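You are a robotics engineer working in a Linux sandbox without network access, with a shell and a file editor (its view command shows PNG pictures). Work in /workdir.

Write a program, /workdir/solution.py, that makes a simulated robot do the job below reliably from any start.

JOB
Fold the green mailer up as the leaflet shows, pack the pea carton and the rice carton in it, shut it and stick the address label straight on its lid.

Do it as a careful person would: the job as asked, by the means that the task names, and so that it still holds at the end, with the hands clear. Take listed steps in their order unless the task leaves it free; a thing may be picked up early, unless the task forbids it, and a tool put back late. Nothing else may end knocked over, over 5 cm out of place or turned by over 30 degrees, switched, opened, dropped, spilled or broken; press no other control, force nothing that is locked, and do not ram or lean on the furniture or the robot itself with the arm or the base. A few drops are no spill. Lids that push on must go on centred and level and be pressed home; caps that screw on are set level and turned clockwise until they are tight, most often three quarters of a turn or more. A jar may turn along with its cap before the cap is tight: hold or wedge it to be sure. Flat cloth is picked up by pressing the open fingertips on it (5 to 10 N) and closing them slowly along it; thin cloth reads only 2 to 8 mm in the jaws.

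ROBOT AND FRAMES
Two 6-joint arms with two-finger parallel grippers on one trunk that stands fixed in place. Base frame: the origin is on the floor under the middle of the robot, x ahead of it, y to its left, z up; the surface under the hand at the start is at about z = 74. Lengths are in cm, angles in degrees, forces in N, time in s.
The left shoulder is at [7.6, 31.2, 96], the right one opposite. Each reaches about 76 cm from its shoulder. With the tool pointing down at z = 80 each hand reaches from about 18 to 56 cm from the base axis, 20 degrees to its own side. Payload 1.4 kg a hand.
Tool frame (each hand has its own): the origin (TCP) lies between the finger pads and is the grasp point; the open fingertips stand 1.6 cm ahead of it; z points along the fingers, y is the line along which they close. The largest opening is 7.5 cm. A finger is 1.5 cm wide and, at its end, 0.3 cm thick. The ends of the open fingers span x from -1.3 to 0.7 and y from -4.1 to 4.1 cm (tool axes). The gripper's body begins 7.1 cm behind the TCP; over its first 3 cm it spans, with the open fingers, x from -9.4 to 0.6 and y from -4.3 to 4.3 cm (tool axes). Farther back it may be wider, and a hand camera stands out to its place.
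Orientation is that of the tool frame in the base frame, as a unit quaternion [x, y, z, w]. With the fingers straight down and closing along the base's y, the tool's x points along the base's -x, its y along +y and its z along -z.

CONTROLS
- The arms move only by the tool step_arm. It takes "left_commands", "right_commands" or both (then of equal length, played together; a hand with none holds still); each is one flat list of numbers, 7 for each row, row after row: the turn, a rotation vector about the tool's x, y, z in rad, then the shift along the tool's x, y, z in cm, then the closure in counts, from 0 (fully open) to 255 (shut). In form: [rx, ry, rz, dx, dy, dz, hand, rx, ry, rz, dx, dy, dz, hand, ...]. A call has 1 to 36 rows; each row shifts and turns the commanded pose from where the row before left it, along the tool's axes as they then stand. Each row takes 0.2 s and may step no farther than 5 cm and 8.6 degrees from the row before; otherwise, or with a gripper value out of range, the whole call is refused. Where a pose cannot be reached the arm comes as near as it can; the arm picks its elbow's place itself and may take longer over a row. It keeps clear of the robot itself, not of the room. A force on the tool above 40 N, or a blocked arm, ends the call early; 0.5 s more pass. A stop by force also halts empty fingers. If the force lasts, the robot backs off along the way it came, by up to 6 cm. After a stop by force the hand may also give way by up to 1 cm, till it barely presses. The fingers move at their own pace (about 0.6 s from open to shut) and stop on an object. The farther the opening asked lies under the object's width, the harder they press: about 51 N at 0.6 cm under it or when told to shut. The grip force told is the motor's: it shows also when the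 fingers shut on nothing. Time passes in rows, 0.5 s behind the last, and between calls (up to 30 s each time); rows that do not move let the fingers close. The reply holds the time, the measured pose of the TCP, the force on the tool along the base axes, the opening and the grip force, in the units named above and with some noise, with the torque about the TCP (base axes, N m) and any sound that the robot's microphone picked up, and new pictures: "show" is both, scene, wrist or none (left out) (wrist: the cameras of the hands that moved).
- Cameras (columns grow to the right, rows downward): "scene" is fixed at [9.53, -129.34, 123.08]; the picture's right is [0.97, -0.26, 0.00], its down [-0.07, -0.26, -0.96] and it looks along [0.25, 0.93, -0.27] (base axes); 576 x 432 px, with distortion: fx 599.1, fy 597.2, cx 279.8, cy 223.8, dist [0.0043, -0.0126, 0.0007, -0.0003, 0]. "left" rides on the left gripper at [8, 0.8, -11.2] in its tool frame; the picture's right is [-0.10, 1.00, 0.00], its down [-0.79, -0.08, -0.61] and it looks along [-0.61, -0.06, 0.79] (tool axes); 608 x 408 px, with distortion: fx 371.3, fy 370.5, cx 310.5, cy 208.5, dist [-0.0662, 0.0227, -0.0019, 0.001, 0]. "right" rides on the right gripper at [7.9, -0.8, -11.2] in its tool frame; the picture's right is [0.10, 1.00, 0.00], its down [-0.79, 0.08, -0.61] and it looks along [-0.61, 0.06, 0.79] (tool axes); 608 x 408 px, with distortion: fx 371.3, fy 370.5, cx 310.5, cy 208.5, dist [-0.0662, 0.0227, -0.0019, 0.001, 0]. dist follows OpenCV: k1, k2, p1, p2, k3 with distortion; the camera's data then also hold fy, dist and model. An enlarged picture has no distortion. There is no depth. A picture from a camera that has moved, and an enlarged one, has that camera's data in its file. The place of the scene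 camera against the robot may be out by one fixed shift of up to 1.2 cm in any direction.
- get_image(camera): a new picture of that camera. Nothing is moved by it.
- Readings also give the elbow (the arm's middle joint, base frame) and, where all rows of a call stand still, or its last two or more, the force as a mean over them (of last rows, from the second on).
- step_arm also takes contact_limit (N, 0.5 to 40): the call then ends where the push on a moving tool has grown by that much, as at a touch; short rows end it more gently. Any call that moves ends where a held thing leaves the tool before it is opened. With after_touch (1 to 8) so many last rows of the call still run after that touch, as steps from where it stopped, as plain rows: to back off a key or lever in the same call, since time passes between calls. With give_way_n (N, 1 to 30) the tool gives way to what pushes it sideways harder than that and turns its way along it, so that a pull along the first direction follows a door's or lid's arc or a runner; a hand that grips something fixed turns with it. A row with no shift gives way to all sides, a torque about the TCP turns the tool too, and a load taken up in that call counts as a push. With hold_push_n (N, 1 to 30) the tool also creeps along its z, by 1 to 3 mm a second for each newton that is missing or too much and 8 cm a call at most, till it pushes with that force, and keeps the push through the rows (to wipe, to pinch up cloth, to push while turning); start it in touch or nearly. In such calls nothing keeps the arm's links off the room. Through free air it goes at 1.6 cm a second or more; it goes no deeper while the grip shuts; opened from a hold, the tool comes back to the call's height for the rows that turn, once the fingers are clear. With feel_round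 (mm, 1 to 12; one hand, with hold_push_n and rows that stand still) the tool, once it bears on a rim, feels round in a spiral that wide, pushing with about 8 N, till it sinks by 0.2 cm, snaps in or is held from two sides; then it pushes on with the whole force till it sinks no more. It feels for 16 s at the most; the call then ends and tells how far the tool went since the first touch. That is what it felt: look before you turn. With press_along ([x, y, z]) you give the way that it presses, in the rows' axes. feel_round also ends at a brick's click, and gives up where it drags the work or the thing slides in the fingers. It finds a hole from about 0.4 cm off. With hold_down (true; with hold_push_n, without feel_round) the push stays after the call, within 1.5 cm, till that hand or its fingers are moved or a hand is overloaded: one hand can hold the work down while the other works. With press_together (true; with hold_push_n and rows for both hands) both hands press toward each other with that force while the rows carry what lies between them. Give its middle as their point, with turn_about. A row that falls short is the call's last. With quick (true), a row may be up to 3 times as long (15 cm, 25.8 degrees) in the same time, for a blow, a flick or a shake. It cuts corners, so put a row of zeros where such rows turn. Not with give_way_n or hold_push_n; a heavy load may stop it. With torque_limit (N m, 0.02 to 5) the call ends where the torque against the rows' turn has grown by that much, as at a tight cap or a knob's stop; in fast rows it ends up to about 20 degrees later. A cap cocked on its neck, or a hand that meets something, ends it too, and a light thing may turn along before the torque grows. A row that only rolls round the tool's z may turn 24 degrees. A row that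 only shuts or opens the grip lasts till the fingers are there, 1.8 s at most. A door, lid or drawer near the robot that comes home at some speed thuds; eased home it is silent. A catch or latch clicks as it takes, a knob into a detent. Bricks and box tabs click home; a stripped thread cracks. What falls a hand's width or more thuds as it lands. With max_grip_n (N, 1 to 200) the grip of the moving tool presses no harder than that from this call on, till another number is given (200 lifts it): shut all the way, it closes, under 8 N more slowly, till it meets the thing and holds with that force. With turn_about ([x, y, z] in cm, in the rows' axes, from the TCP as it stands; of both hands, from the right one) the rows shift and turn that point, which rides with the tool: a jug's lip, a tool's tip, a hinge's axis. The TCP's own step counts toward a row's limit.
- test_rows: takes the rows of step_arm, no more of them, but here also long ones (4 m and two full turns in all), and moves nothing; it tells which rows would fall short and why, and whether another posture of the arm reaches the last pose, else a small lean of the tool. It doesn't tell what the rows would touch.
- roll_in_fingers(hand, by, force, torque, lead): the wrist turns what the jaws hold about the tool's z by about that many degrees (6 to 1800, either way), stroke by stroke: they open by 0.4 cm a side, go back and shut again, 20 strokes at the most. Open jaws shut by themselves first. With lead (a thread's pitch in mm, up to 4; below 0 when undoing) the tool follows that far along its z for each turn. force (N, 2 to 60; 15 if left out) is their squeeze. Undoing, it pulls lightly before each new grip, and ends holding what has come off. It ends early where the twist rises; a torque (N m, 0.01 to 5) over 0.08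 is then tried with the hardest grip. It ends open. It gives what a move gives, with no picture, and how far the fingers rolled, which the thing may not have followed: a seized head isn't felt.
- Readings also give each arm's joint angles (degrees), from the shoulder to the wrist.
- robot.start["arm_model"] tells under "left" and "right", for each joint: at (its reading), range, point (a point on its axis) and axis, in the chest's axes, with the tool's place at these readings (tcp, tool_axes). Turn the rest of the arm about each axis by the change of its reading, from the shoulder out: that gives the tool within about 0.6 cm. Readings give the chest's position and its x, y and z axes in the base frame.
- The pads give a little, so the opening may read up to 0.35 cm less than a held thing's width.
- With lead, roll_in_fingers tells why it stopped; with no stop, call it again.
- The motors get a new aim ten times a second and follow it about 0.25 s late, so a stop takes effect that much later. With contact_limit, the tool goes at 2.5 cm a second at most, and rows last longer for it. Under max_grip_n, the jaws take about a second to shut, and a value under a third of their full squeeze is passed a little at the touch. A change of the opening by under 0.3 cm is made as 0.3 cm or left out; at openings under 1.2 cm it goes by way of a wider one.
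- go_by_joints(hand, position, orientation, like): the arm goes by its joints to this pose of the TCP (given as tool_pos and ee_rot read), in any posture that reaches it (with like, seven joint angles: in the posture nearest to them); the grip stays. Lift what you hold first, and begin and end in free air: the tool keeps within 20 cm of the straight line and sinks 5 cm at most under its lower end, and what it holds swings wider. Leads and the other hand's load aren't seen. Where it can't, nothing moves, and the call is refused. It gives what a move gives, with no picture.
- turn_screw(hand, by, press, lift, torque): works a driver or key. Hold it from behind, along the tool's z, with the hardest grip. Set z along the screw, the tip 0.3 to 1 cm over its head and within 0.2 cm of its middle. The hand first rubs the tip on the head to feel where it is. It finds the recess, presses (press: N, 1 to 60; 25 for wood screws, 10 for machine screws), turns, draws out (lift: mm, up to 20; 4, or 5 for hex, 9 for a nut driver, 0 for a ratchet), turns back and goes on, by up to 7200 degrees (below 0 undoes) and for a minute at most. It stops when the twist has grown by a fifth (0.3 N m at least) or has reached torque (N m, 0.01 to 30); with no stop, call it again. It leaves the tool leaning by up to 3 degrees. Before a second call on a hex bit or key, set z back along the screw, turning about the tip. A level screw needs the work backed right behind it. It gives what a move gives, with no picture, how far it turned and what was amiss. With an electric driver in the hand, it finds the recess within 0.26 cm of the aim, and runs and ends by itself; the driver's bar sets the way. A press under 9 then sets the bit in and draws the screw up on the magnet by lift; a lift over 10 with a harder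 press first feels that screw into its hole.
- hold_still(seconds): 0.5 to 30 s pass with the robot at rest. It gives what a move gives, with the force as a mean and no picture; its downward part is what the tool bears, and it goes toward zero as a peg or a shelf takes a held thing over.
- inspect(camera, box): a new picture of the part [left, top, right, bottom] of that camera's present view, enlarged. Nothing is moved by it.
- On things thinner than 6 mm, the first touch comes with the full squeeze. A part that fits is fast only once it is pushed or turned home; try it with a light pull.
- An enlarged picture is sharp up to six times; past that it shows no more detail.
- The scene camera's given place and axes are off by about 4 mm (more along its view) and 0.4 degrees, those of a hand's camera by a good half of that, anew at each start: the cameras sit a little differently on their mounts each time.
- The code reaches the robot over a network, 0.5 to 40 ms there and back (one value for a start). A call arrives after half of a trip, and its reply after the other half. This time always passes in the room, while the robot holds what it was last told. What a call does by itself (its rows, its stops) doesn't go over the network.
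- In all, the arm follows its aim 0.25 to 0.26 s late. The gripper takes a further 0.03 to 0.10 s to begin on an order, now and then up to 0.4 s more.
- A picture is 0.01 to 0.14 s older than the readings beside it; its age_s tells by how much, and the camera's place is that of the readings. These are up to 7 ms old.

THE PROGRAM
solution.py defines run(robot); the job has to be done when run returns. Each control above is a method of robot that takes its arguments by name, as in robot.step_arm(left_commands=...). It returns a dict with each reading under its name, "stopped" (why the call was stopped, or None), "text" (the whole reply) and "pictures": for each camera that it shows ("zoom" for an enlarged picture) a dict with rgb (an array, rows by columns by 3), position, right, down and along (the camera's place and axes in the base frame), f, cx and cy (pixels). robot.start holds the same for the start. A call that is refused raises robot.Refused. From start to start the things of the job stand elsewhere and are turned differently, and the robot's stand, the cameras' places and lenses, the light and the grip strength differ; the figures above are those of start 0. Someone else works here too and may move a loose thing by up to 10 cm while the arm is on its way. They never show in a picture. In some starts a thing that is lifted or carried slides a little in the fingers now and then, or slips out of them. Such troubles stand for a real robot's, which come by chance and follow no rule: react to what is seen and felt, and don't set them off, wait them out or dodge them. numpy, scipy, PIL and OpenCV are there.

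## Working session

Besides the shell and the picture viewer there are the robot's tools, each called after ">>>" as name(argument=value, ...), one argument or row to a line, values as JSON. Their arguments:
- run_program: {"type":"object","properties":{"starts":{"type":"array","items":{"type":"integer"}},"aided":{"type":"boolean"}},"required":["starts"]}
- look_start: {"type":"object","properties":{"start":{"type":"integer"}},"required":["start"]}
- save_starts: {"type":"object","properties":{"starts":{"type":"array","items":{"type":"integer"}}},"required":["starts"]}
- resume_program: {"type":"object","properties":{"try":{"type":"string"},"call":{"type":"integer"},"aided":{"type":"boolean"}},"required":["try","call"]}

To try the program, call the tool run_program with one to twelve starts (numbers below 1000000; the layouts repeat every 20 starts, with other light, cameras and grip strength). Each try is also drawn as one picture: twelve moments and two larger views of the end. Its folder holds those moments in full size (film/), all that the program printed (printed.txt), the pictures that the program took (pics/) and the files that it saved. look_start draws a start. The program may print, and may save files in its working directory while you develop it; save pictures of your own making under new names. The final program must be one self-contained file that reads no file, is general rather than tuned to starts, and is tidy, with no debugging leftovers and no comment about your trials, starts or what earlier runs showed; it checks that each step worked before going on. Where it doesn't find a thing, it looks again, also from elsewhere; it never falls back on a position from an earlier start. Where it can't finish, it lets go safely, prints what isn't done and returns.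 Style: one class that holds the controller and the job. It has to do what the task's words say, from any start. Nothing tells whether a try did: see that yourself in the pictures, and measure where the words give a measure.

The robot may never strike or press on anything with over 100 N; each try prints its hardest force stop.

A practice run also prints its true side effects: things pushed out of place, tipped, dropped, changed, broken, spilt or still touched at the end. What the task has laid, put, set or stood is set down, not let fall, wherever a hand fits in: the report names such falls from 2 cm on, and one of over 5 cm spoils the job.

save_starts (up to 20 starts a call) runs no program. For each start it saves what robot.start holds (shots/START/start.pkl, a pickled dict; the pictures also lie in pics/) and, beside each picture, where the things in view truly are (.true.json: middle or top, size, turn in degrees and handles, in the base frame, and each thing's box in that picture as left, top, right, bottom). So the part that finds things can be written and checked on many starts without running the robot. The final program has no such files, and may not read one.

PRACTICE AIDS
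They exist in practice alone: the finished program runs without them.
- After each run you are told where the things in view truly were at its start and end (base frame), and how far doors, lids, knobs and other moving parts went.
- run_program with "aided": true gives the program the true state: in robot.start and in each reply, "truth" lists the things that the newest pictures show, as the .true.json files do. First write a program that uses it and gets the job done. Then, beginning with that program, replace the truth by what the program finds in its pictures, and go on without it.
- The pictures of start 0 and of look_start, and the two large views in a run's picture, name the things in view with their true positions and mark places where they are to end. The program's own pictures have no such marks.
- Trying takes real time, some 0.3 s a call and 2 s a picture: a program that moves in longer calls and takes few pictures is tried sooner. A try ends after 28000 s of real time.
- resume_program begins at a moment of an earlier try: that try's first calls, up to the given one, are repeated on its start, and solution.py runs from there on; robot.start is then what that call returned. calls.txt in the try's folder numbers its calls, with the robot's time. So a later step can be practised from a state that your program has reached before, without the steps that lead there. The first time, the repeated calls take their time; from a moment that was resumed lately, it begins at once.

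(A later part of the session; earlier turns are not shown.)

>>> run_program(
  starts=[215,232,222,217,235,252,225,231],
  aided=true,
)

```text
start 215: the program ran to its end; ended at 797 s after 352 calls; force stops 0; side effects: none; picture: runs/120_start215/film.png
truly, at the start (base frame, cm): green mailer middle [37.7, -6.8, 74.1], turned -95.0 degrees; pea carton middle [41.6, 26.0, 76.3], turned -85.0 degrees; green mailer inside top [38.1, -6.9, 74.3], turned -95.0 degrees; rice carton middle [52.6, 26.4, 76.3], turned -92.0 degrees; address label middle [39.0, -48.1, 82.4], turned -83.0 degrees; green mailer right wall top middle [36.2, -22.7, 74.1], turned to 0.0 degrees (shut 90.0, open 0.0); green mailer right outer wall middle [36.5, -19.8, 74.1], turned to 0.0 degrees (shut 90.0, open 0.0); green mailer right inner wall middle [35.9, -25.7, 74.1], turned to 0.0 degrees (shut 90.0, open 0.0); green mailer right front ear middle [27.8, -18.7, 74.1], turned to -0.0 degrees (shut 90.0, open 0.0); green mailer right back ear middle [45.1, -20.3, 74.1], turned to 0.0 degrees (shut 90.0, open 0.0); green mailer front wall middle [29.0, -6.0, 74.1], turned to 0.0 degrees (shut 90.0, open 0.0); green mailer back wall middle [46.5, -7.7, 74.1], turned to -0.0 degrees (shut 90.0, open 0.0); green mailer right lid wing middle [54.2, -19.6, 74.1], turned to 0.0 degrees (shut 90.0, open 0.0); label feeder middle [42.6, -47.6, 78.6], turned -83.0 degrees; green mailer lid middle [55.1, -8.5, 74.1], turned to -0.0 degrees (shut 90.0, open 0.0); green mailer left outer wall middle [38.9, 6.1, 74.1], turned to 0.0 degrees (shut 90.0, open 0.0)
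truly, at the end (base frame, cm): green mailer middle [43.7, -4.0, 74.1], turned -89.0 degrees; address label middle [44.0, -5.4, 79.4], turned -90.0 degrees; green mailer right wall top middle [43.9, -14.0, 79.5], turned to 90.2 degrees (shut 90.0, open 0.0); green mailer left wall top middle [43.5, 6.1, 79.5], turned to 85.8 degrees (shut 90.0, open 0.0); green mailer right outer wall middle [43.9, -14.3, 76.8], turned to 89.5 degrees (shut 90.0, open 0.0); green mailer left outer wall middle [43.5, 6.4, 76.8], turned to 89.5 degrees (shut 90.0, open 0.0); green mailer right lid wing middle [43.8, -13.1, 77.3], turned to 92.4 degrees (shut 90.0, open 0.0); green mailer right inner wall middle [43.9, -13.6, 76.8], turned to 89.1 degrees (shut 90.0, open 0.0); green mailer left lid wing middle [43.5, 5.3, 77.3], turned to 89.6 degrees (shut 90.0, open 0.0); green mailer left inner wall middle [43.5, 5.7, 76.9], turned to 93.4 degrees (shut 90.0, open 0.0); parcel goods board middle [47.1, 26.2, 75.9], turned -88.0 degrees; green mailer lid middle [43.8, -4.0, 79.2], turned to 91.3 degrees (shut 90.0, open 0.0); green mailer front wall middle [37.5, -4.1, 76.8], turned to 89.4 degrees (shut 90.0, open 0.0); green mailer tuck flap middle [37.8, -4.1, 76.7], turned to 88.2 degrees (shut 90.0, open 0.0); green mailer back wall middle [49.8, -3.9, 76.8], turned to 90.9 degrees (shut 90.0, open 0.0); label feeder middle [42.6, -47.6, 78.6], turned -83.0 degrees
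truly, parts that move: green mailer right wall top turns from 90 (shut) to 0 (open) degrees: 0 at the start, -0.3 to 99.4 on the way, 90.2 at the end; green mailer right outer wall turns from 90 (shut) to 0 (open) degrees: 0 at the start, 0 to 90.5 on the way, 89.5 at the end; green mailer right inner wall turns from 90 (shut) to 0 (open) degrees: 0 at the start, -1.1 to 106.2 on the way, 89.1 at the end; green mailer right front ear turns from 90 (shut) to 0 (open) degrees: -0 at the start, -21.5 to 148.5 on the way, 89.5 at the end; green mailer right back ear turns from 90 (shut) to 0 (open) degrees: 0 at the start, -69.5 to 151.3 on the way, 89.5 at the end; green mailer front wall turns from 90 (shut) to 0 (open) degrees: 0 at the start, 0 to 143.9 on the way, 89.4 at the end; green mailer back wall turns from 90 (shut) to 0 (open) degrees: -0 at the start, -0 to 159.4 on the way, 90.9 at the end; green mailer right lid wing turns from 90 (shut) to 0 (open) degrees: 0 at the start, -4.8 to 163.7 on the way, 92.4 at the end

start 232: the program ran to its end; ended at 820 s after 389 calls; force stops 1, the hardest at 40 N; side effects: none; picture: runs/120_start232/film.png
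truly, at the start (base frame, cm): green mailer middle [47.8, -8.0, 74.1], turned -114.0 degrees; pea carton middle [52.0, 28.8, 76.3], turned -85.0 degrees; green mailer inside top [48.2, -8.2, 74.3], turned -114.0 degrees; rice carton middle [63.0, 29.1, 76.3], turned -92.0 degrees; address label middle [48.2, -39.6, 82.4], turned -85.0 degrees; green mailer right front ear middle [34.8, -16.1, 74.1], turned to -0.0 degrees (shut 90.0, open 0.0); green mailer right wall top middle [41.4, -22.6, 74.1], turned to 0.0 degrees (shut 90.0, open 0.0); green mailer right outer wall middle [42.6, -19.9, 74.1], turned to 0.0 degrees (shut 90.0, open 0.0); green mailer right inner wall middle [40.2, -25.3, 74.1], turned to 0.0 degrees (shut 90.0, open 0.0); green mailer left front ear middle [45.0, 7.1, 74.1], turned to -0.0 degrees (shut 90.0, open 0.0); green mailer front wall middle [39.8, -4.5, 74.1], turned to 0.0 degrees (shut 90.0, open 0.0); green mailer right back ear middle [50.6, -23.1, 74.1], turned to 0.0 degrees (shut 90.0, open 0.0); green mailer left outer wall middle [53.1, 3.9, 74.1], turned to 0.0 degrees (shut 90.0, open 0.0); green mailer back wall middle [55.9, -11.6, 74.1], turned to -0.0 degrees (shut 90.0, open 0.0); green mailer left wall top middle [54.3, 6.6, 74.1], turned to 0.0 degrees (shut 90.0, open 0.0); label feeder middle [51.8, -39.3, 78.6], turned -85.0 degrees
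truly, at the end (base frame, cm): green mailer middle [43.3, -3.8, 74.1], turned -91.0 degrees; address label middle [44.0, -5.9, 79.5], turned -90.0 degrees; green mailer left wall top middle [43.5, 6.2, 79.5], turned to 87.4 degrees (shut 90.0, open 0.0); green mailer right wall top middle [43.0, -13.8, 79.5], turned to 86.4 degrees (shut 90.0, open 0.0); green mailer left outer wall middle [43.6, 6.5, 76.8], turned to 89.5 degrees (shut 90.0, open 0.0); green mailer right outer wall middle [43.0, -14.2, 76.8], turned to 89.5 degrees (shut 90.0, open 0.0); green mailer left lid wing middle [43.5, 5.4, 77.3], turned to 90.7 degrees (shut 90.0, open 0.0); green mailer right lid wing middle [43.0, -12.9, 77.3], turned to 92.7 degrees (shut 90.0, open 0.0); green mailer left inner wall middle [43.5, 5.8, 76.9], turned to 91.8 degrees (shut 90.0, open 0.0); green mailer right inner wall middle [43.1, -13.4, 76.9], turned to 92.8 degrees (shut 90.0, open 0.0); green mailer lid middle [43.4, -3.8, 79.2], turned to 91.2 degrees (shut 90.0, open 0.0); label feeder middle [51.8, -39.3, 78.6], turned -85.0 degrees; green mailer front wall middle [37.1, -3.7, 76.8], turned to 89.3 degrees (shut 90.0, open 0.0); green mailer tuck flap middle [37.4, -3.7, 76.7], turned to 88.3 degrees (shut 90.0, open 0.0); green mailer back wall middle [49.4, -4.0, 76.8], turned to 91.0 degrees (shut 90.0, open 0.0); parcel goods board middle [57.5, 29.0, 75.9], turned -88.0 degrees
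truly, parts that move: green mailer right front ear turns from 90 (shut) to 0 (open) degrees: -0 at the start, -21.7 to 149.1 on the way, 89.5 at the end; green mailer right wall top turns from 90 (shut) to 0 (open) degrees: 0 at the start, -0.3 to 98.8 on the way, 86.4 at the end; green mailer right outer wall turns from 90 (shut) to 0 (open) degrees: 0 at the start, -0.1 to 90.5 on the way, 89.5 at the end; green mailer right inner wall turns from 90 (shut) to 0 (open) degrees: 0 at the start, -1.2 to 111.9 on the way, 92.8 at the end; green mailer left front ear turns from 90 (shut) to 0 (open) degrees: -0 at the start, -21.7 to 146.5 on the way, 89.5 at the end; green mailer front wall turns from 90 (shut) to 0 (open) degrees: 0 at the start, 0 to 143.9 on the way, 89.3 at the end; green mailer right back ear turns from 90 (shut) to 0 (open) degrees: 0 at the start, -73.2 to 147.2 on the way, 89.5 at the end; green mailer left outer wall turns from 90 (shut) to 0 (open) degrees: 0 at the start, -0.1 to 90.6 on the way, 89.5 at the end
FAILED place_blank 0 53

start 222: the program ran to its end; ended at 932 s after 439 calls; force stops 1, the hardest at 40 N; side effects: none; picture: runs/120_start222/film.png
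truly, at the start (base frame, cm): green mailer middle [48.4, -8.8, 74.1], turned -129.0 degrees; pea carton middle [51.5, 21.0, 76.3], turned -82.0 degrees; green mailer inside top [48.7, -9.1, 74.3], turned -129.0 degrees; rice carton middle [62.4, 22.0, 76.3], turned -89.0 degrees; address label middle [46.7, -54.3, 82.4], turned -76.0 degrees; green mailer right front ear middle [33.6, -13.2, 74.1], turned to -0.0 degrees (shut 90.0, open 0.0); green mailer right inner wall middle [36.4, -23.5, 74.1], turned to 0.0 degrees (shut 90.0, open 0.0); green mailer right wall top middle [38.2, -21.2, 74.1], turned to 0.0 degrees (shut 90.0, open 0.0); green mailer right outer wall middle [40.1, -18.9, 74.1], turned to 0.0 degrees (shut 90.0, open 0.0); green mailer front wall middle [41.6, -3.3, 74.1], turned to 0.0 degrees (shut 90.0, open 0.0); green mailer right back ear middle [47.0, -24.2, 74.1], turned to 0.0 degrees (shut 90.0, open 0.0); green mailer back wall middle [55.2, -14.4, 74.1], turned to -0.0 degrees (shut 90.0, open 0.0); green mailer right lid wing middle [55.0, -28.6, 74.1], turned to 0.0 degrees (shut 90.0, open 0.0); green mailer left front ear middle [49.7, 6.5, 74.1], turned to -0.0 degrees (shut 90.0, open 0.0); green mailer left outer wall middle [56.6, 1.2, 74.1], turned to 0.0 degrees (shut 90.0, open 0.0); green mailer lid middle [61.9, -19.9, 74.1], turned to 0.0 degrees (shut 90.0, open 0.0)
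truly, at the end (base frame, cm): green mailer middle [43.1, -6.5, 74.1], turned -87.0 degrees; address label middle [44.2, -8.4, 79.5], turned -86.0 degrees; green mailer left wall top middle [42.7, 3.5, 79.5], turned to 84.8 degrees (shut 90.0, open 0.0); green mailer right wall top middle [43.6, -16.5, 79.5], turned to 90.0 degrees (shut 90.0, open 0.0); green mailer left outer wall middle [42.7, 3.9, 76.8], turned to 89.5 degrees (shut 90.0, open 0.0); green mailer left lid wing middle [42.7, 2.7, 77.3], turned to 90.1 degrees (shut 90.0, open 0.0); green mailer left inner wall middle [42.7, 3.2, 76.9], turned to 94.4 degrees (shut 90.0, open 0.0); green mailer right outer wall middle [43.6, -16.8, 76.8], turned to 89.5 degrees (shut 90.0, open 0.0); green mailer right lid wing middle [43.5, -15.6, 77.3], turned to 90.8 degrees (shut 90.0, open 0.0); green mailer right inner wall middle [43.6, -16.1, 76.8], turned to 89.3 degrees (shut 90.0, open 0.0); green mailer lid middle [43.2, -6.5, 79.2], turned to 91.2 degrees (shut 90.0, open 0.0); green mailer front wall middle [37.0, -6.8, 76.8], turned to 89.4 degrees (shut 90.0, open 0.0); green mailer tuck flap middle [37.3, -6.8, 76.7], turned to 88.3 degrees (shut 90.0, open 0.0); green mailer back wall middle [49.2, -6.2, 76.8], turned to 91.0 degrees (shut 90.0, open 0.0); parcel goods board middle [56.9, 21.7, 75.9], turned -85.0 degrees; label feeder middle [50.3, -53.4, 78.6], turned -75.0 degrees
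truly, parts that move: green mailer right front ear turns from 90 (shut) to 0 (open) degrees: -0 at the start, -14.7 to 145.6 on the way, 89.5 at the end; green mailer right inner wall turns from 90 (shut) to 0 (open) degrees: 0 at the start, -1 to 109.5 on the way, 89.3 at the end; green mailer right wall top turns from 90 (shut) to 0 (open) degrees: 0 at the start, -0.2 to 99.3 on the way, 90 at the end; green mailer right outer wall turns from 90 (shut) to 0 (open) degrees: 0 at the start, -0.1 to 90.5 on the way, 89.5 at the end; green mailer front wall turns from 90 (shut) to 0 (open) degrees: 0 at the start, 0 to 141.7 on the way, 89.4 at the end; green mailer right back ear turns from 90 (shut) to 0 (open) degrees: 0 at the start, -35.2 to 144.9 on the way, 89.5 at the end; green mailer back wall turns from 90 (shut) to 0 (open) degrees: -0 at the start, -0 to 149.7 on the way, 91 at the end; green mailer right lid wing turns from 90 (shut) to 0 (open) degrees: 0 at the start, -0.8 to 161.4 on the way, 90.8 at the end
FAILED place_blank 0 56
FAILED fold_side l 0 228

start 217: the program ran to its end; ended at 631 s after 329 calls; force stops 0; side effects: none; picture: runs/120_start217/film.png
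truly, at the start (base frame, cm): green mailer middle [38.5, -10.5, 74.1], turned -77.0 degrees; pea carton middle [37.9, 25.3, 76.3], turned -81.0 degrees; green mailer inside top [38.9, -10.4, 74.3], turned -77.0 degrees; rice carton middle [48.9, 26.4, 76.3], turned -88.0 degrees; address label middle [38.2, -43.4, 82.4], turned -81.0 degrees; green mailer left front ear middle [27.2, 0.0, 74.1], turned to -0.0 degrees (shut 90.0, open 0.0); green mailer left inner wall middle [34.2, 8.0, 74.1], turned to 0.0 degrees (shut 90.0, open 0.0); green mailer left wall top middle [34.9, 5.1, 74.1], turned to 0.0 degrees (shut 90.0, open 0.0); green mailer left outer wall middle [35.6, 2.2, 74.1], turned to 0.0 degrees (shut 90.0, open 0.0); green mailer front wall middle [29.9, -12.4, 74.1], turned to 0.0 degrees (shut 90.0, open 0.0); green mailer left back ear middle [44.1, 3.9, 74.1], turned to 0.0 degrees (shut 90.0, open 0.0); green mailer right front ear middle [32.9, -24.8, 74.1], turned to -0.0 degrees (shut 90.0, open 0.0); green mailer right outer wall middle [41.4, -23.1, 74.1], turned to 0.0 degrees (shut 90.0, open 0.0); green mailer right wall top middle [42.1, -26.0, 74.1], turned to 0.0 degrees (shut 90.0, open 0.0); green mailer right inner wall middle [42.7, -28.9, 74.1], turned to 0.0 degrees (shut 90.0, open 0.0); green mailer back wall middle [47.1, -8.5, 74.1], turned to -0.0 degrees (shut 90.0, open 0.0)
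truly, at the end (base frame, cm): green mailer middle [41.4, -3.9, 74.1], turned -88.0 degrees; pea carton middle [41.6, -7.4, 75.7], turned 1.0 degrees; green mailer inside top [41.8, -3.9, 74.3], turned -88.0 degrees; rice carton middle [48.9, 26.4, 76.3], turned -88.0 degrees; address label middle [38.2, -43.4, 82.4], turned -81.0 degrees; green mailer left lid wing middle [47.3, 7.4, 85.6], turned to -2.0 degrees (shut 90.0, open 0.0); green mailer right lid wing middle [48.0, -14.8, 85.6], turned to -4.3 degrees (shut 90.0, open 0.0); green mailer left wall top middle [41.2, 6.1, 79.5], turned to 85.5 degrees (shut 90.0, open 0.0); green mailer right wall top middle [41.7, -13.9, 79.5], turned to 87.1 degrees (shut 90.0, open 0.0); green mailer left front ear middle [37.7, 6.0, 76.7], turned to 89.5 degrees (shut 90.0, open 0.0); green mailer left outer wall middle [41.2, 6.5, 76.8], turned to 89.5 degrees (shut 90.0, open 0.0); green mailer left inner wall middle [41.2, 5.8, 76.9], turned to 93.7 degrees (shut 90.0, open 0.0); green mailer right front ear middle [38.2, -14.0, 76.7], turned to 89.5 degrees (shut 90.0, open 0.0); green mailer right outer wall middle [41.7, -14.2, 76.8], turned to 89.5 degrees (shut 90.0, open 0.0); green mailer right inner wall middle [41.7, -13.5, 76.9], turned to 92.1 degrees (shut 90.0, open 0.0); green mailer left back ear middle [44.6, 6.2, 76.7], turned to 89.5 degrees (shut 90.0, open 0.0)
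truly, parts that move: green mailer left front ear turns from 90 (shut) to 0 (open) degrees: -0 at the start, -17.7 to 143.2 on the way, 89.5 at the end; green mailer left inner wall turns from 90 (shut) to 0 (open) degrees: 0 at the start, -1 to 110.8 on the way, 93.7 at the end; green mailer left wall top turns from 90 (shut) to 0 (open) degrees: 0 at the start, -0.3 to 98.6 on the way, 85.5 at the end; green mailer left outer wall turns from 90 (shut) to 0 (open) degrees: 0 at the start, 0 to 90.5 on the way, 89.5 at the end; green mailer front wall turns from 90 (shut) to 0 (open) degrees: 0 at the start, 0 to 142.5 on the way, 89.3 at the end; green mailer left back ear turns from 90 (shut) to 0 (open) degrees: 0 at the start, -38.5 to 150.4 on the way, 89.5 at the end; green mailer right front ear turns from 90 (shut) to 0 (open) degrees: -0 at the start, -17.7 to 149.7 on the way, 89.5 at the end; green mailer right outer wall turns from 90 (shut) to 0 (open) degrees: 0 at the start, 0 to 90.5 on the way, 89.5 at the end
FAILED pack r 0 267
FAILED pack r 1 282
FAILED pack r 2 297
FAILED pack r 3 312
FAILED pack r 4 327
Not finished: the rice carton is not packed (the step failed each time); the steps after that are not done.

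start 235: the program ran to its end; ended at 790 s after 359 calls; force stops 0; side effects: none; picture: runs/120_start235/film.png
truly, at the start (base frame, cm): green mailer middle [37.7, -6.8, 74.1], turned -95.0 degrees; pea carton middle [41.6, 26.0, 76.3], turned -85.0 degrees; green mailer inside top [38.1, -6.9, 74.3], turned -95.0 degrees; rice carton middle [52.6, 26.4, 76.3], turned -92.0 degrees; address label middle [39.0, -48.1, 82.4], turned -83.0 degrees; green mailer left front ear middle [30.3, 6.6, 74.1], turned to -0.0 degrees (shut 90.0, open 0.0); green mailer left wall top middle [39.2, 9.1, 74.1], turned to 0.0 degrees (shut 90.0, open 0.0); green mailer left outer wall middle [38.9, 6.1, 74.1], turned to 0.0 degrees (shut 90.0, open 0.0); green mailer left inner wall middle [39.5, 12.0, 74.1], turned to 0.0 degrees (shut 90.0, open 0.0); green mailer front wall middle [29.0, -6.0, 74.1], turned to 0.0 degrees (shut 90.0, open 0.0); green mailer left back ear middle [47.6, 5.0, 74.1], turned to 0.0 degrees (shut 90.0, open 0.0); green mailer right front ear middle [27.8, -18.7, 74.1], turned to -0.0 degrees (shut 90.0, open 0.0); green mailer right outer wall middle [36.5, -19.8, 74.1], turned to 0.0 degrees (shut 90.0, open 0.0); green mailer back wall middle [46.5, -7.7, 74.1], turned to -0.0 degrees (shut 90.0, open 0.0); parcel goods board middle [47.1, 26.2, 75.9], turned -88.0 degrees; green mailer right wall top middle [36.2, -22.7, 74.1], turned to 0.0 degrees (shut 90.0, open 0.0)
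truly, at the end (base frame, cm): green mailer middle [41.5, -3.7, 74.1], turned -89.0 degrees; address label middle [42.0, -5.7, 79.4], turned -88.0 degrees; green mailer left wall top middle [41.4, 6.3, 79.5], turned to 88.7 degrees (shut 90.0, open 0.0); green mailer right wall top middle [41.6, -13.7, 79.5], turned to 86.1 degrees (shut 90.0, open 0.0); green mailer left outer wall middle [41.4, 6.7, 76.8], turned to 89.5 degrees (shut 90.0, open 0.0); green mailer left lid wing middle [41.3, 5.5, 77.3], turned to 89.9 degrees (shut 90.0, open 0.0); green mailer right outer wall middle [41.6, -14.0, 76.8], turned to 89.5 degrees (shut 90.0, open 0.0); green mailer left inner wall middle [41.4, 6.0, 76.9], turned to 90.6 degrees (shut 90.0, open 0.0); green mailer right lid wing middle [41.5, -12.8, 77.3], turned to 90.9 degrees (shut 90.0, open 0.0); green mailer right inner wall middle [41.6, -13.3, 76.9], turned to 93.1 degrees (shut 90.0, open 0.0); green mailer lid middle [41.6, -3.7, 79.2], turned to 91.1 degrees (shut 90.0, open 0.0); parcel goods board middle [47.1, 26.2, 75.9], turned -88.0 degrees; green mailer front wall middle [35.3, -3.8, 76.8], turned to 89.3 degrees (shut 90.0, open 0.0); green mailer tuck flap middle [35.6, -3.8, 76.7], turned to 88.4 degrees (shut 90.0, open 0.0); green mailer back wall middle [47.6, -3.6, 76.8], turned to 91.1 degrees (shut 90.0, open 0.0); label feeder middle [42.6, -47.6, 78.6], turned -83.0 degrees
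truly, parts that move: green mailer left front ear turns from 90 (shut) to 0 (open) degrees: -0 at the start, -25.4 to 144 on the way, 89.5 at the end; green mailer left wall top turns from 90 (shut) to 0 (open) degrees: 0 at the start, -0.2 to 99.3 on the way, 88.7 at the end; green mailer left outer wall turns from 90 (shut) to 0 (open) degrees: 0 at the start, 0 to 90.5 on the way, 89.5 at the end; green mailer left inner wall turns from 90 (shut) to 0 (open) degrees: 0 at the start, -1.3 to 103.5 on the way, 90.6 at the end; green mailer front wall turns from 90 (shut) to 0 (open) degrees: 0 at the start, 0 to 145.3 on the way, 89.3 at the end; green mailer left back ear turns from 90 (shut) to 0 (open) degrees: 0 at the start, -37.1 to 149.5 on the way, 89.5 at the end; green mailer right front ear turns from 90 (shut) to 0 (open) degrees: -0 at the start, -25.4 to 147.4 on the way, 89.5 at the end; green mailer right outer wall turns from 90 (shut) to 0 (open) degrees: 0 at the start, 0 to 90.5 on the way, 89.5 at the end

start 252: the program ran to its end; ended at 836 s after 395 calls; force stops 2, the hardest at 40 N; side effects: none; picture: runs/120_start252/film.png
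truly, at the start (base frame, cm): green mailer middle [47.8, -8.0, 74.1], turned -114.0 degrees; pea carton middle [52.0, 28.8, 76.3], turned -85.0 degrees; green mailer inside top [48.2, -8.2, 74.3], turned -114.0 degrees; rice carton middle [63.0, 29.1, 76.3], turned -92.0 degrees; address label middle [48.2, -39.6, 82.4], turned -85.0 degrees; green mailer left front ear middle [45.0, 7.1, 74.1], turned to -0.0 degrees (shut 90.0, open 0.0); green mailer front wall middle [39.8, -4.4, 74.1], turned to 0.0 degrees (shut 90.0, open 0.0); green mailer left outer wall middle [53.1, 3.9, 74.1], turned to 0.0 degrees (shut 90.0, open 0.0); green mailer left wall top middle [54.3, 6.6, 74.1], turned to 0.0 degrees (shut 90.0, open 0.0); green mailer left inner wall middle [55.5, 9.3, 74.1], turned to 0.0 degrees (shut 90.0, open 0.0); green mailer right front ear middle [34.8, -16.1, 74.1], turned to -0.0 degrees (shut 90.0, open 0.0); label feeder middle [51.9, -39.3, 78.6], turned -85.0 degrees; green mailer right inner wall middle [40.2, -25.3, 74.1], turned to 0.0 degrees (shut 90.0, open 0.0); green mailer left back ear middle [60.9, 0.1, 74.1], turned to 0.0 degrees (shut 90.0, open 0.0); green mailer right wall top middle [41.4, -22.6, 74.1], turned to 0.0 degrees (shut 90.0, open 0.0); parcel goods board middle [57.5, 29.0, 75.9], turned -88.0 degrees
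truly, at the end (base frame, cm): green mailer middle [42.3, -3.9, 74.1], turned -93.0 degrees; address label middle [43.3, -6.1, 79.4], turned -96.0 degrees; green mailer right wall top middle [41.8, -13.9, 79.5], turned to 88.6 degrees (shut 90.0, open 0.0); green mailer left wall top middle [42.8, 6.2, 79.5], turned to 86.3 degrees (shut 90.0, open 0.0); green mailer right outer wall middle [41.8, -14.2, 76.8], turned to 89.5 degrees (shut 90.0, open 0.0); green mailer right lid wing middle [41.8, -13.0, 77.3], turned to 92.6 degrees (shut 90.0, open 0.0); green mailer right inner wall middle [41.8, -13.5, 76.9], turned to 90.6 degrees (shut 90.0, open 0.0); green mailer left outer wall middle [42.8, 6.5, 76.8], turned to 89.5 degrees (shut 90.0, open 0.0); green mailer left lid wing middle [42.7, 5.3, 77.3], turned to 91.1 degrees (shut 90.0, open 0.0); green mailer left inner wall middle [42.8, 5.8, 76.9], turned to 92.9 degrees (shut 90.0, open 0.0); green mailer lid middle [42.4, -3.9, 79.2], turned to 91.1 degrees (shut 90.0, open 0.0); green mailer front wall middle [36.1, -3.5, 76.8], turned to 89.3 degrees (shut 90.0, open 0.0); green mailer tuck flap middle [36.4, -3.6, 76.7], turned to 88.4 degrees (shut 90.0, open 0.0); label feeder middle [51.9, -39.3, 78.6], turned -85.0 degrees; green mailer back wall middle [48.4, -4.2, 76.8], turned to 91.1 degrees (shut 90.0, open 0.0); parcel goods board middle [57.5, 29.0, 75.9], turned -88.0 degrees
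truly, parts that move: green mailer left front ear turns from 90 (shut) to 0 (open) degrees: -0 at the start, -25.6 to 146.2 on the way, 89.5 at the end; green mailer front wall turns from 90 (shut) to 0 (open) degrees: 0 at the start, 0 to 145.3 on the way, 89.3 at the end; green mailer left outer wall turns from 90 (shut) to 0 (open) degrees: 0 at the start, 0 to 90.5 on the way, 89.5 at the end; green mailer left wall top turns from 90 (shut) to 0 (open) degrees: 0 at the start, -0.2 to 99.1 on the way, 86.3 at the end; green mailer left inner wall turns from 90 (shut) to 0 (open) degrees: 0 at the start, -1.9 to 110.9 on the way, 92.9 at the end; green mailer right front ear turns from 90 (shut) to 0 (open) degrees: -0 at the start, -25.6 to 148.9 on the way, 89.5 at the end; green mailer right inner wall turns from 90 (shut) to 0 (open) degrees: 0 at the start, -2 to 108.3 on the way, 90.6 at the end; green mailer left back ear turns from 90 (shut) to 0 (open) degrees: 0 at the start, -37.8 to 150 on the way, 89.5 at the end
FAILED place_blank 0 53

start 225: the program ran to its end; ended at 882 s after 403 calls; force stops 2, the hardest at 40 N; side effects: none; picture: runs/120_start225/film.png
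truly, at the start (base frame, cm): green mailer middle [43.8, 0.2, 74.1], turned -121.0 degrees; pea carton middle [38.6, 35.6, 76.3], turned -95.0 degrees; green mailer inside top [44.2, 0.0, 74.3], turned -121.0 degrees; rice carton middle [49.5, 34.0, 76.3], turned -102.0 degrees; address label middle [40.7, -31.2, 82.4], turned -94.0 degrees; green mailer right wall top middle [35.6, -13.5, 74.1], turned to 0.0 degrees (shut 90.0, open 0.0); green mailer right outer wall middle [37.1, -10.9, 74.1], turned to 0.0 degrees (shut 90.0, open 0.0); green mailer right front ear middle [29.8, -6.2, 74.1], turned to -0.0 degrees (shut 90.0, open 0.0); green mailer right inner wall middle [34.0, -16.0, 74.1], turned to 0.0 degrees (shut 90.0, open 0.0); green mailer left front ear middle [43.0, 15.6, 74.1], turned to -0.0 degrees (shut 90.0, open 0.0); parcel goods board middle [44.1, 34.8, 75.9], turned -98.0 degrees; green mailer right back ear middle [44.7, -15.1, 74.1], turned to 0.0 degrees (shut 90.0, open 0.0); green mailer front wall middle [36.3, 4.8, 74.1], turned to 0.0 degrees (shut 90.0, open 0.0); label feeder middle [44.3, -31.5, 78.6], turned -94.0 degrees; green mailer back wall middle [51.4, -4.3, 74.1], turned to -0.0 degrees (shut 90.0, open 0.0); green mailer left wall top middle [52.1, 13.9, 74.1], turned to 0.0 degrees (shut 90.0, open 0.0)
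truly, at the end (base frame, cm): green mailer middle [41.6, 0.5, 74.1], turned -91.0 degrees; address label middle [42.6, -1.8, 79.5], turned -92.0 degrees; green mailer right wall top middle [41.5, -9.6, 79.5], turned to 85.9 degrees (shut 90.0, open 0.0); green mailer left wall top middle [41.8, 10.5, 79.5], turned to 84.2 degrees (shut 90.0, open 0.0); green mailer right outer wall middle [41.5, -9.9, 76.8], turned to 89.5 degrees (shut 90.0, open 0.0); green mailer right lid wing middle [41.4, -8.7, 77.3], turned to 91.2 degrees (shut 90.0, open 0.0); green mailer right inner wall middle [41.5, -9.2, 76.9], turned to 93.3 degrees (shut 90.0, open 0.0); green mailer left outer wall middle [41.8, 10.8, 76.8], turned to 89.5 degrees (shut 90.0, open 0.0); green mailer left lid wing middle [41.7, 9.6, 77.3], turned to 90.8 degrees (shut 90.0, open 0.0); green mailer left inner wall middle [41.8, 10.1, 76.9], turned to 95.0 degrees (shut 90.0, open 0.0); label feeder middle [44.3, -31.5, 78.6], turned -94.0 degrees; green mailer lid middle [41.7, 0.5, 79.2], turned to 91.2 degrees (shut 90.0, open 0.0); parcel goods board middle [44.1, 34.8, 75.9], turned -98.0 degrees; green mailer front wall middle [35.4, 0.6, 76.8], turned to 89.4 degrees (shut 90.0, open 0.0); green mailer tuck flap middle [35.8, 0.6, 76.7], turned to 88.2 degrees (shut 90.0, open 0.0); parcel label board middle [49.2, -31.8, 75.9], turned -94.0 degrees
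truly, parts that move: green mailer right wall top turns from 90 (shut) to 0 (open) degrees: 0 at the start, -0.4 to 99.5 on the way, 85.9 at the end; green mailer right outer wall turns from 90 (shut) to 0 (open) degrees: 0 at the start, -0.2 to 90.5 on the way, 89.5 at the end; green mailer right front ear turns from 90 (shut) to 0 (open) degrees: -0 at the start, -13.7 to 147.7 on the way, 89.5 at the end; green mailer right inner wall turns from 90 (shut) to 0 (open) degrees: 0 at the start, -1.4 to 95.6 on the way, 93.3 at the end; green mailer left front ear turns from 90 (shut) to 0 (open) degrees: -0 at the start, -13.7 to 146.7 on the way, 89.5 at the end; green mailer right back ear turns from 90 (shut) to 0 (open) degrees: 0 at the start, -69.5 to 151.1 on the way, 89.5 at the end; green mailer front wall turns from 90 (shut) to 0 (open) degrees: 0 at the start, 0 to 141.2 on the way, 89.4 at the end; green mailer back wall turns from 90 (shut) to 0 (open) degrees: -0 at the start, -0 to 159.4 on the way, 91 at the end
FAILED fold_side l 0 189

start 231: the program ran to its end; ended at 768 s after 353 calls; force stops 0; side effects: none; picture: runs/120_start231/film.png
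truly, at the start (base frame, cm): green mailer middle [47.0, -12.1, 74.1], turned -62.0 degrees; pea carton middle [47.8, 35.8, 76.3], turned -155.0 degrees; green mailer inside top [47.4, -11.9, 74.3], turned -62.0 degrees; rice carton middle [51.9, 25.6, 76.3], turned -162.0 degrees; address label middle [39.5, -47.9, 82.4], turned -90.0 degrees; green mailer left inner wall middle [38.3, 4.6, 74.1], turned to 0.0 degrees (shut 90.0, open 0.0); green mailer left wall top middle [39.6, 2.0, 74.1], turned to 0.0 degrees (shut 90.0, open 0.0); green mailer left outer wall middle [41.0, -0.6, 74.1], turned to 0.0 degrees (shut 90.0, open 0.0); green mailer front wall middle [39.3, -16.2, 74.1], turned to 0.0 degrees (shut 90.0, open 0.0); green mailer left front ear middle [33.4, -4.9, 74.1], turned to -0.0 degrees (shut 90.0, open 0.0); green mailer left back ear middle [48.8, 3.2, 74.1], turned to 0.0 degrees (shut 90.0, open 0.0); green mailer right front ear middle [45.2, -27.4, 74.1], turned to -0.0 degrees (shut 90.0, open 0.0); parcel goods board middle [49.8, 30.7, 75.9], turned -158.0 degrees; green mailer left lid wing middle [57.5, 5.9, 74.1], turned to 0.0 degrees (shut 90.0, open 0.0); green mailer right outer wall middle [53.1, -23.6, 74.1], turned to 0.0 degrees (shut 90.0, open 0.0); green mailer right wall top middle [54.4, -26.3, 74.1], turned to 0.0 degrees (shut 90.0, open 0.0)
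truly, at the end (base frame, cm): green mailer middle [40.5, -7.0, 74.1], turned -96.0 degrees; address label middle [40.9, -8.9, 79.4], turned -98.0 degrees; green mailer right wall top middle [39.4, -17.0, 79.5], turned to 90.2 degrees (shut 90.0, open 0.0); green mailer left wall top middle [41.6, 2.9, 79.5], turned to 90.1 degrees (shut 90.0, open 0.0); green mailer right outer wall middle [39.4, -17.3, 76.8], turned to 89.5 degrees (shut 90.0, open 0.0); green mailer right lid wing middle [39.5, -16.1, 77.3], turned to 91.6 degrees (shut 90.0, open 0.0); green mailer right inner wall middle [39.5, -16.6, 76.8], turned to 89.0 degrees (shut 90.0, open 0.0); green mailer left outer wall middle [41.6, 3.2, 76.8], turned to 89.5 degrees (shut 90.0, open 0.0); green mailer left lid wing middle [41.4, 2.1, 77.3], turned to 89.0 degrees (shut 90.0, open 0.0); green mailer left inner wall middle [41.6, 2.5, 76.8], turned to 89.1 degrees (shut 90.0, open 0.0); green mailer lid middle [40.6, -7.1, 79.2], turned to 91.1 degrees (shut 90.0, open 0.0); green mailer front wall middle [34.4, -6.4, 76.8], turned to 89.3 degrees (shut 90.0, open 0.0); green mailer tuck flap middle [34.7, -6.4, 76.7], turned to 88.5 degrees (shut 90.0, open 0.0); green mailer back wall middle [46.6, -7.7, 76.8], turned to 91.1 degrees (shut 90.0, open 0.0); label feeder middle [43.2, -47.9, 78.6], turned -90.0 degrees; parcel goods board middle [49.8, 30.7, 75.9], turned -158.0 degrees
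truly, parts that move: green mailer left inner wall turns from 90 (shut) to 0 (open) degrees: 0 at the start, -1.7 to 108.9 on the way, 89.1 at the end; green mailer left wall top turns from 90 (shut) to 0 (open) degrees: 0 at the start, -0.3 to 99.2 on the way, 90.1 at the end; green mailer left outer wall turns from 90 (shut) to 0 (open) degrees: 0 at the start, 0 to 90.6 on the way, 89.5 at the end; green mailer front wall turns from 90 (shut) to 0 (open) degrees: 0 at the start, 0 to 146.7 on the way, 89.3 at the end; green mailer left front ear turns from 90 (shut) to 0 (open) degrees: -0 at the start, -27.9 to 148.3 on the way, 89.5 at the end; green mailer left back ear turns from 90 (shut) to 0 (open) degrees: 0 at the start, -46.1 to 147.7 on the way, 89.5 at the end; green mailer right front ear turns from 90 (shut) to 0 (open) degrees: -0 at the start, -27.9 to 148 on the way, 89.5 at the end; green mailer left lid wing turns from 90 (shut) to 0 (open) degrees: 0 at the start, -10.8 to 157.8 on the way, 89 at the end
```

```bash
cd /workdir; tools/lg.sh 120_start217 238 284 150; grep -n "THING rice" runs/120_start217/log.txt | head -4 | cut -c1-150; sed -n '/def see_thing/,$p' src/c_vis.py; sed -n '/def find(/,/^$/p' src/d_fold.py
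```

```text
[238] pick_carton L[-1.8 -0 5.8] d[-0.3 -0 -1.2] F[-1 1 2] w7.44g0 a1 
[239] THING pea err [-0.07 0.01 -0.02] -0.5 true [37.9, 25.3, 76.3] -81.0 0 {}
[240] pick_carton L[-1.1 0 1.6] d[-0.1 0 -0.4] F[-1 2 6] w7.44g1 a1 
[241] pick_carton L[-1 0.2 1.6] d[-0 0.2 -0.4] F[-1 0 6] w5.36g24 a1 
[242] pick_carton L[-2.3 -0 9.4] d[-0.3 -0 -1.1] F[1 1 -3] w5.36g24 a1 
[243] pack L[-1.2 3.5 10.5] d[-0 -0.4 0 ] F[-3 -5 -1] w5.36g24 a2 
[246] THING pea err [-0.1 -0.34 0.13] -0.3 true [41.6, -7.2, 83.9] 1.0 2 {'pitch': np.float64(2.2), 'roll': np.float64(-1.9)}
[246] doubt {'x': np.float64(0.17), 'y': np.float64(0.15), 'z': np.float64(0.09), 'yaw': np.float64(0.66), 'pitch': np.float64(0.5), 'roll': np.float6
[247] pack L[-1.2 3.5 2.2] d[-0.4 -0.4 0 ] F[-4 -5 7] w5.36g24 a1 >> pea [41.6, -7.2, 83.9]1.0/2
[248] pack L[-1.7 3.6 8.8] d[-0 -0.3 -0.2] F[2 1 -2] w6.56g0 a1 
[249] pack L[-1.8 3.2 16.6] d[-0 -0.4 -0.4] F[1 2 -2] w7.50g0 a1 
[250] park.both L[-3 -19.6 18.2] d[-0 -0.6 -0.8] F[4 3 1] w7.50g0 a1 R[-3 -19 18.9] d[0 -0 -0.1] F[-4 -2 -3] w7.24g0 a0 
[253] LOOK True err 0.07 -0.06 -0.5 b=0 || true fw=89? bw=90? lbe=90 lfe=90 lw=90 lt=86 li=94 rbe=90? rfe=90 rw=90 rt=87 ri=92 rG=-4 | 41.4 -3.9 2
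[254] DONE pack p fw=89? bw=90? lbe=90 lfe=90 lw=90 lt=86 li=94 rbe=90? rfe=90 rw=90 rt=87 ri=92 rG=-4 | 41.4 -3.9 2
[254] STEP 9 pack r 0 t 555.5 real 1081
[255] pack L[-2.9 -26.6 18.3] d[0.1 -0.6 -0.7] F[3 2 -1] w7.50g0 a1 R[-4.1 -25 16.9] d[-0.1 -0 -0.1] F[4 0 1] w7.24g0 a0 >> pea [41.6, -7.4, 75.7]1.0/
[256] look_down_at L[0.6 -8.9 21.1] d[0.6 0.1 -0.7] F[0 -3 -1] w7.50g0 a1 
[257] THING rice err [-0.24 0.35 -0.04] -0.6 true [48.9, 26.4, 76.3] -88.0 0 {}
[258] pick_carton L[-1.7 -0.3 6.4] d[-0.2 -0.3 -0.6] F[-1 -3 1] w7.50g0 a1 
[259] THING rice None [48.9, 26.4, 76.3]
[260] pick_carton L[-3.4 -0.3 14.3] d[-0.4 -0.3 -0.7] F[0 1 -2] w7.50g0 a1 
[261] pack L[-3.9 -0.6 15.1] d[-0.5 -0.3 -1 ] F[0 -2 -1] w7.50g0 a1 
[262] park.both L[-2.6 -19.2 18.7] d[0.4 -0.2 -0.3] F[-4 -3 -3] w7.50g0 a2 R[-2.9 -18.9 19 ] d[0.1 0.1 -0 ] F[-3 -1 -1] w7.24g0 a0 
[265] LOOK True err 0.07 -0.07 -0.5 b=0 || true fw=89? bw=90? lbe=90 lfe=90 lw=90 lt=86 li=94 rbe=90? rfe=90 rw=90 rt=87 ri=92 rG=-4 | 41.4 -3.9 2
[267] FAILED pack r fw=89? bw=90? lbe=90 lfe=90 lw=90 lt=86 li=94 rbe=90? rfe=90 rw=90 rt=87 ri=92 rG=-4 | 41.4 -3.9 2
[267] STEP 9 pack r 1 t 569.9 real 1108
[270] pack L[-2.8 -26.6 18.3] d[0.2 -0.6 -0.7] F[1 1 0] w7.50g0 a1 R[-4 -25 16.9] d[-0 0 -0.1] F[3 0 1] w7.24g0 a0 
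[271] look_down_at L[0.6 -8.9 21 ] d[0.6 0.1 -0.8] F[1 -3 -1] w7.50g0 a1 
[272] THING rice err [-0.19 0.34 -0.05] -0.5 true [48.9, 26.4, 76.3] -88.0 0 {}
[273] pick_carton L[-1.9 -0.1 6.3] d[-0.4 -0.1 -0.7] F[-1 0 1] w7.50g0 a1 
[274] THING rice None [48.9, 26.4, 76.3]
[275] pick_carton L[-3.6 0.1 14.1] d[-0.6 0.1 -0.9] F[0 1 -2] w7.50g0 a1 
[276] pack L[-4 0.2 15.1] d[-0.4 0 -1.1] F[-1 -1 -2] w7.50g0 a1 
[277] park.both L[-3.2 -19.3 18.4] d[-0.2 -0.3 -0.6] F[-3 -2 -2] w7.50g0 a1 R[-3.1 -18.9 18.9] d[-0.1 0.1 -0.1] F[-4 -2 -3] w7.24g0 a0 
[280] LOOK True err 0.06 -0.08 -0.4 b=0 || true fw=89? bw=90? lbe=90 lfe=90 lw=90 lt=86 li=94 rbe=90? rfe=90 rw=90 rt=87 ri=92 rG=-4 | 41.4 -3.9 2
[282] FAILED pack r fw=89? bw=90? lbe=90 lfe=90 lw=90 lt=86 li=94 rbe=90? rfe=90 rw=90 rt=87 ri=92 rG=-4 | 41.4 -3.9 2
[282] STEP 9 pack r 2 t 584.4 real 1133
17:[32] THING rice err [-0.39  0.22 -0.05] -1.4 true [48.9, 26.4, 76.3] -88.0 0 {}
219:[257] THING rice err [-0.24  0.35 -0.04] -0.6 true [48.9, 26.4, 76.3] -88.0 0 {}
221:[259] THING rice None [48.9, 26.4, 76.3]
230:[272] THING rice err [-0.19  0.34 -0.05] -0.5 true [48.9, 26.4, 76.3] -88.0 0 {}
    def see_thing(self, views, kind, guess, strict=False):
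        """A carton or the label near the guess, or None. It has to show plainly where the guess may be anything."""
        for view in views:
            # Glare pales the wood and shadow greys the label, so the limits follow what the view shows there.
            mask = self.silhouette(view, self.faces(kind, guess))
            ring = cv2.dilate(mask, np.ones((41, 41))) > mask
            if kind == 'pea' and mask.any() and ring.any():
                middle = (np.median(view['warmth'][mask > 0]) + np.median(view['warmth'][ring])) / 2
                view.update(pale=np.clip(middle, 0.1, 0.155), maps={})
            elif kind == 'label' and mask.any():
                view.update(bright=np.clip(0.68 * np.median(view['light'][mask > 0]), 0.8, 1.1), maps={})
        state, doubt, agreeing = self.fit(views, kind, guess, dict(x=3, y=3, yaw=15, z=0.1))
        coloured, missing = self.cover(views, kind, state)
        sharp = max(doubt['x'], doubt['y']) < 0.5
        plain = agreeing >= 28 and coloured > 20 and missing < 0.25 * coloured
        likely = sharp and agreeing >= 18 and coloured > 15 and missing < 0.8 * coloured
        return state if (plain and sharp if strict else plain or likely) else None

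    def look_down_at(self, hand, x, y, z):
        """A view from this hand of a place on the table. The arm keeps away from the table's ends."""
        choices = []
        for yaw in range(0, 91, 30):
            self.set_frame(dict(x=x, y=y, yaw=yaw if hand == 'left' else -yaw))
            for back in (4.5, 9, 15):
                point = self.in_base(hand, via((-back, 0, 19.5 + z), lean(1.2 * (back - 4.5)), 7.5))
                miss, joints = self.shortfall(hand, point)
                choices.append((miss + 0.005 * yaw + 0.1 * back + max(0, 0.9 - joints[2]) * 3
                                + 0.3 * max(0, abs(point['place'][1]) - 42), point))
        point = min(choices, key=lambda choice: choice[0])[1]
        self.move(**{hand: [point, dict(point, rows=4)]})
        return self.view(hand)

    def find(self, kind):
        """Look for a carton or the label: where it was last seen, then all over its side of the table."""
        hand, side, z = ('right', -1, FEEDER_TOP) if kind == 'label' else ('left', 1, 0.9 + CARTON[2] / 2)
        places = [(self.edge + ahead, side * y) for ahead, y in ((15, 38), (27, 34), (7, 36), (18, 50), (20, 20))]
        places[:0] = [(self.found[name]['x'], self.found[name]['y']) for name in (kind, 'pea' * (kind == 'rice'))
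                      if name in self.found]
        for x, y in places:
            for _ in range(2):
                view = self.look_down_at(hand, x, y, z)
                patches = self.patches(view, kind, z)
                for patch in patches:
                    state = self.see_thing([view], kind, patch, True)
                    if state:
                        self.found[kind] = state
                        return state
                if not patches:
                    break
                x, y = patches[0]['x'], np.clip(patches[0]['y'], -56, 52)
        raise RuntimeError(f'the {kind} is not to be seen')

    def find_table_edge(self, views):
        """The x of the table's front edge, where the warm wood ends."""
        xs = np.arange(12, 44, 0.25)
        grid = np.array([[(x, y, TABLE) for y in np.arange(-36, 37, 1.5)] for x in xs])
        steps = []
        for view in views:
            pixels = self.project(view, grid)
            warmth = self.sample(view['warmth'], pixels, np.nan)
            card = self.sample(view['greenness'], pixels) > 0
            gripper = (self.sample(view['light'], pixels) < 0.8) & (warmth < 0.15) & (pixels[..., 1] > 150)
            warmth[card | gripper] = np.nan
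            steps.append(np.clip(warmth[6:] - warmth[:-6], -0.1, 0.1))
        steps = np.hstack(steps)
        score = np.nansum(steps, 1) / (np.isfinite(steps).sum(1) + 20)
        if score.max() < 0.025:
            return xs[0]
        return float(np.median(xs[3:-3][score > 0.8 * score.max()]))
```

```bash
cd /workdir; tools/lg.sh 120_start217 0 238 150 | grep "park.both\|STOP\|reach\|STEP" | cut -c1-125 | tail -32; tools/lg.sh 120_start217 232 238 190; cat tools/recs.py | head -30; sed -n '/def colours/,/def sample/p' src/c_vis.py | head -60
```

```text
[34] STEP 0 place_blank 0 t 29.9 real 55
[35] park.both L[-3 -18.9 18.9] d[0 0.1 -0.1] F[-2 -5 -1] w7.50g0 a1 R[-2.9 -19 19.1] d[0.1 0 0.1] F[3 -1 1] w7.50g0 a0 
[45] park.both L[-3.1 -18.9 18.9] d[-0.1 0.1 -0.1] F[-1 -1 -1] w7.46g0 a0 R[-3 -19.1 19.1] d[0 -0.1 0.1] F[0 0 -3] w7.46g0 a1
[48] STEP 1 raise_front 0 t 45.3 real 86
[78] park.both L[-3.1 -19.3 18.4] d[-0.1 -0.3 -0.6] F[-3 -2 -1] w7.50g0 a1 R[-3.1 -18.9 18.9] d[-0.1 0.1 -0.1] F[-3 -3 -3] w7
[81] STEP 2 fold_front 0 t 125.2 real 245
[90] park.both L[-3.1 -19.3 18.4] d[-0.1 -0.3 -0.6] F[4 1 0] w7.46g0 a1 R[-2.9 -19 19.1] d[0.1 0 0.1] F[5 1 1] w7.46g0 a0 
[109] park.both L[-3.1 -19.6 18.7] d[-0.1 -0.6 -0.3] F[0 1 1] w7.50g0 a1 R[-3 -19 19] d[-0 0 0] F[0 2 -1] w7.50g0 a0 
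[112] STEP 3 fold_back 0 t 178.9 real 334
[134] park.both L[-2.9 -19.2 18.9] d[0.1 -0.2 -0.1] F[0 -1 0] w7.48g0 a1 R[-3 -19 19] d[0 0 -0] F[-2 -2 -2] w7.48g0 a0 
[137] STEP 4 fold_ears r 0 t 242.3 real 460
[148] park.both L[-2.9 -19.4 18.8] d[0.1 -0.4 -0.2] F[-2 -1 -2] w7.50g0 a1 R[-3.2 -19 19 ] d[-0.2 0 -0 ] F[3 0 1] w7.50g0 a0 
[151] STEP 5 fold_ears l 0 t 294.3 real 546
[162] park.both L[-3 -19.4 18.6] d[-0 -0.4 -0.4] F[7 3 2] w7.50g0 a1 R[-2.9 -18.9 19 ] d[0.1 0.1 0 ] F[-1 1 -1] w7.50g0 a0 
[165] STEP 6 fold_side l 0 t 346.7 real 634
[194] park.both L[-2.9 -19.4 18.5] d[0.1 -0.4 -0.5] F[-3 -1 -2] w7.32g0 a1 R[-3.1 -19 18.9] d[-0.1 -0 -0.1] F[-2 0 -2] w7.44g
[197] STEP 7 fold_side r 0 t 433.4 real 818
[231] park.both L[-2.9 -19.5 18.3] d[0.1 -0.5 -0.7] F[-6 -5 -2] w7.44g0 a1 R[-2.9 -18.8 19.2] d[0.1 0.2 0.2] F[-2 0 -1] w7.24
[234] STEP 8 pack p 0 t 523.4 real 1018
[234] LOOK True err 0.05 -0.10 -0.7 rw=89 rt=86 ri=96 b=0 || true fw=88? bw=91? lbe=90? lfe=90 lw=90 lt=86 li=94 rbe=87? rfe=90 rw=90 rt=87 ri=92 rG=-4 | 41.4 -3.9 2
[234] DONE fold_side r fw=88? bw=91? lbe=90? lfe=90 lw=90 lt=86 li=94 rbe=87? rfe=90 rw=90 rt=87 ri=92 rG=-4 | 41.4 -3.9 2
[234] STEP 8 pack p 0 t 523.4 real 1018
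[235] pack L[-2.8 -26.4 18.2] d[0.2 -0.4 -0.8] F[2 1 1] w7.44g0 a1 R[-4 -25 17] d[-0 -0 0] F[5 1 2] w7.24g0 a0 >> x=41.4 y=-3.9 yaw=2 rw=90 rt=87 ri=92
[236] look_down_at L[0.5 -4.3 20.9] d[0.5 0.2 -0.9] F[-1 0 -2] w7.44g0 a1 
[237] THING pea err [-0.11 0.2 -0.02] -0.0 true [37.9, 25.3, 76.3] -81.0 0 {}
[238] pick_carton L[-1.8 -0 5.8] d[-0.3 -0 -1.2] F[-1 1 2] w7.44g0 a1 
import sys,pickle,glob,types,re,os; sys.path.insert(0,'/workdir/tools')
import numpy as np, cv2
np.set_printoptions(precision=2,suppress=True,linewidth=200)
m=types.ModuleType('sol'); exec(''.join(open(f).read() for f in sorted(glob.glob('/workdir/src/[a-e]_*.py'))),m.__dict__)
def recs(run):
    o=[]; f=open(f'/workdir/runs/{run}/rec.pkl','rb')
    while 1:
        try: o.append(pickle.load(f))
        except EOFError: return o
class R0: 
    class Refused(Exception): pass
def job(run):
    r=R0(); p=f'/workdir/runs/{run}/start.pkl'
    r.start=pickle.load(open(p if os.path.exists(p) else f"/workdir/shots/{int(run.split('start')[1])%20}/start.pkl",'rb'))
    if 'scene' not in r.start.get('pictures',{}): r.start=dict(pickle.load(open(f"/workdir/shots/{int(run.split('start')[1])%20}/start.pkl",'rb')),**{k:v for k,v in r.start.items() if k!='pictures'})
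    return m.MailerJob(r)
def img(v): return cv2.imdecode(v['jpg'],1)[...,::-1]
def views(j,r,cal=True):
    if cal: j.edge=24 if r['step']!='survey' else None; j.calibration=r['cal'].copy(); j.covariance=r['cov'].copy(); j.gain=dict(r['gain'])
    o=[]
    for v in r['views']:
        j.reading=dict(j.reading,**v['reading']); w=j.view(v['camera'],dict(v['pic'],rgb=img(v))); w['rgb']=img(v); o.append(w)
    return o
def und(v,rec):
    p=rec['pic']; im=img(rec)
    return cv2.undistort(im,v['lens'],np.array(p['dist'],float)) if np.any(p.get('dist',0)) else im.copy()
def draw(j,v,rec,kind,state,col=(255,0,255),im=None):
    im=und(v,rec) if im is None else im
    for a,o,f in j.faces(kind,state): cv2.polylines(im,[j.project(v,f[0]@a.T+o).astype('i4')],True,col,1)
    return im
    def colours(view, kind):
        """Maps of a view: above 0 on the thing's colour; and 1 on it, -1 beside it, 0 where it may be hidden."""
        if kind not in view['maps']:
            warmth, light, greenness = view['warmth'], view['light'], view['greenness']
            if kind == 'mailer':
                inside = np.minimum(greenness - 0.04, -2 * view['blueness'] - 0.04)
            elif kind == 'rice':
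                inside = np.minimum(warmth - 0.35, greenness + 0.14)
            elif kind == 'pea':
                inside = np.min([view['pale'] - warmth, warmth, (light - 0.8) / 4, 0.05 - greenness], axis=0)
            else:
                inside = np.min([0.09 - warmth, (light - view['bright']) / 6, 0.12 - greenness], axis=0)
            if kind != 'mailer':
                inside = cv2.morphologyEx(cv2.medianBlur(inside, 3), cv2.MORPH_CLOSE, np.ones((13, 13), np.uint8))
            clear = (warmth > view['pale'] + 0.01) | (light > 0.95) | (kind == 'label')
            if kind != 'mailer':
                clear |= greenness > 0.1
            view['maps'][kind] = inside, np.where(inside > 0, 1, -1.0 * (clear & ~view['hidden'])).astype(np.float32)
        return view['maps'][kind]

    @staticmethod
    def project(view, points, error=np.zeros(6)):
        """Pixels of points, for the camera shifted and turned about its pivot by error."""
        turned = spin(error[3:])
        place = view['pivot'] + error[:3] + turned @ (view['place'] - view['pivot'])
        seen = (points - place) @ (turned @ view['axes'] @ view['lens'].T)
        return np.clip(seen[..., :2] / np.maximum(seen[..., 2:], 1e-3), -3000, 3000)

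    @staticmethod
    def sample(image, pixels, outside=0.0):
```

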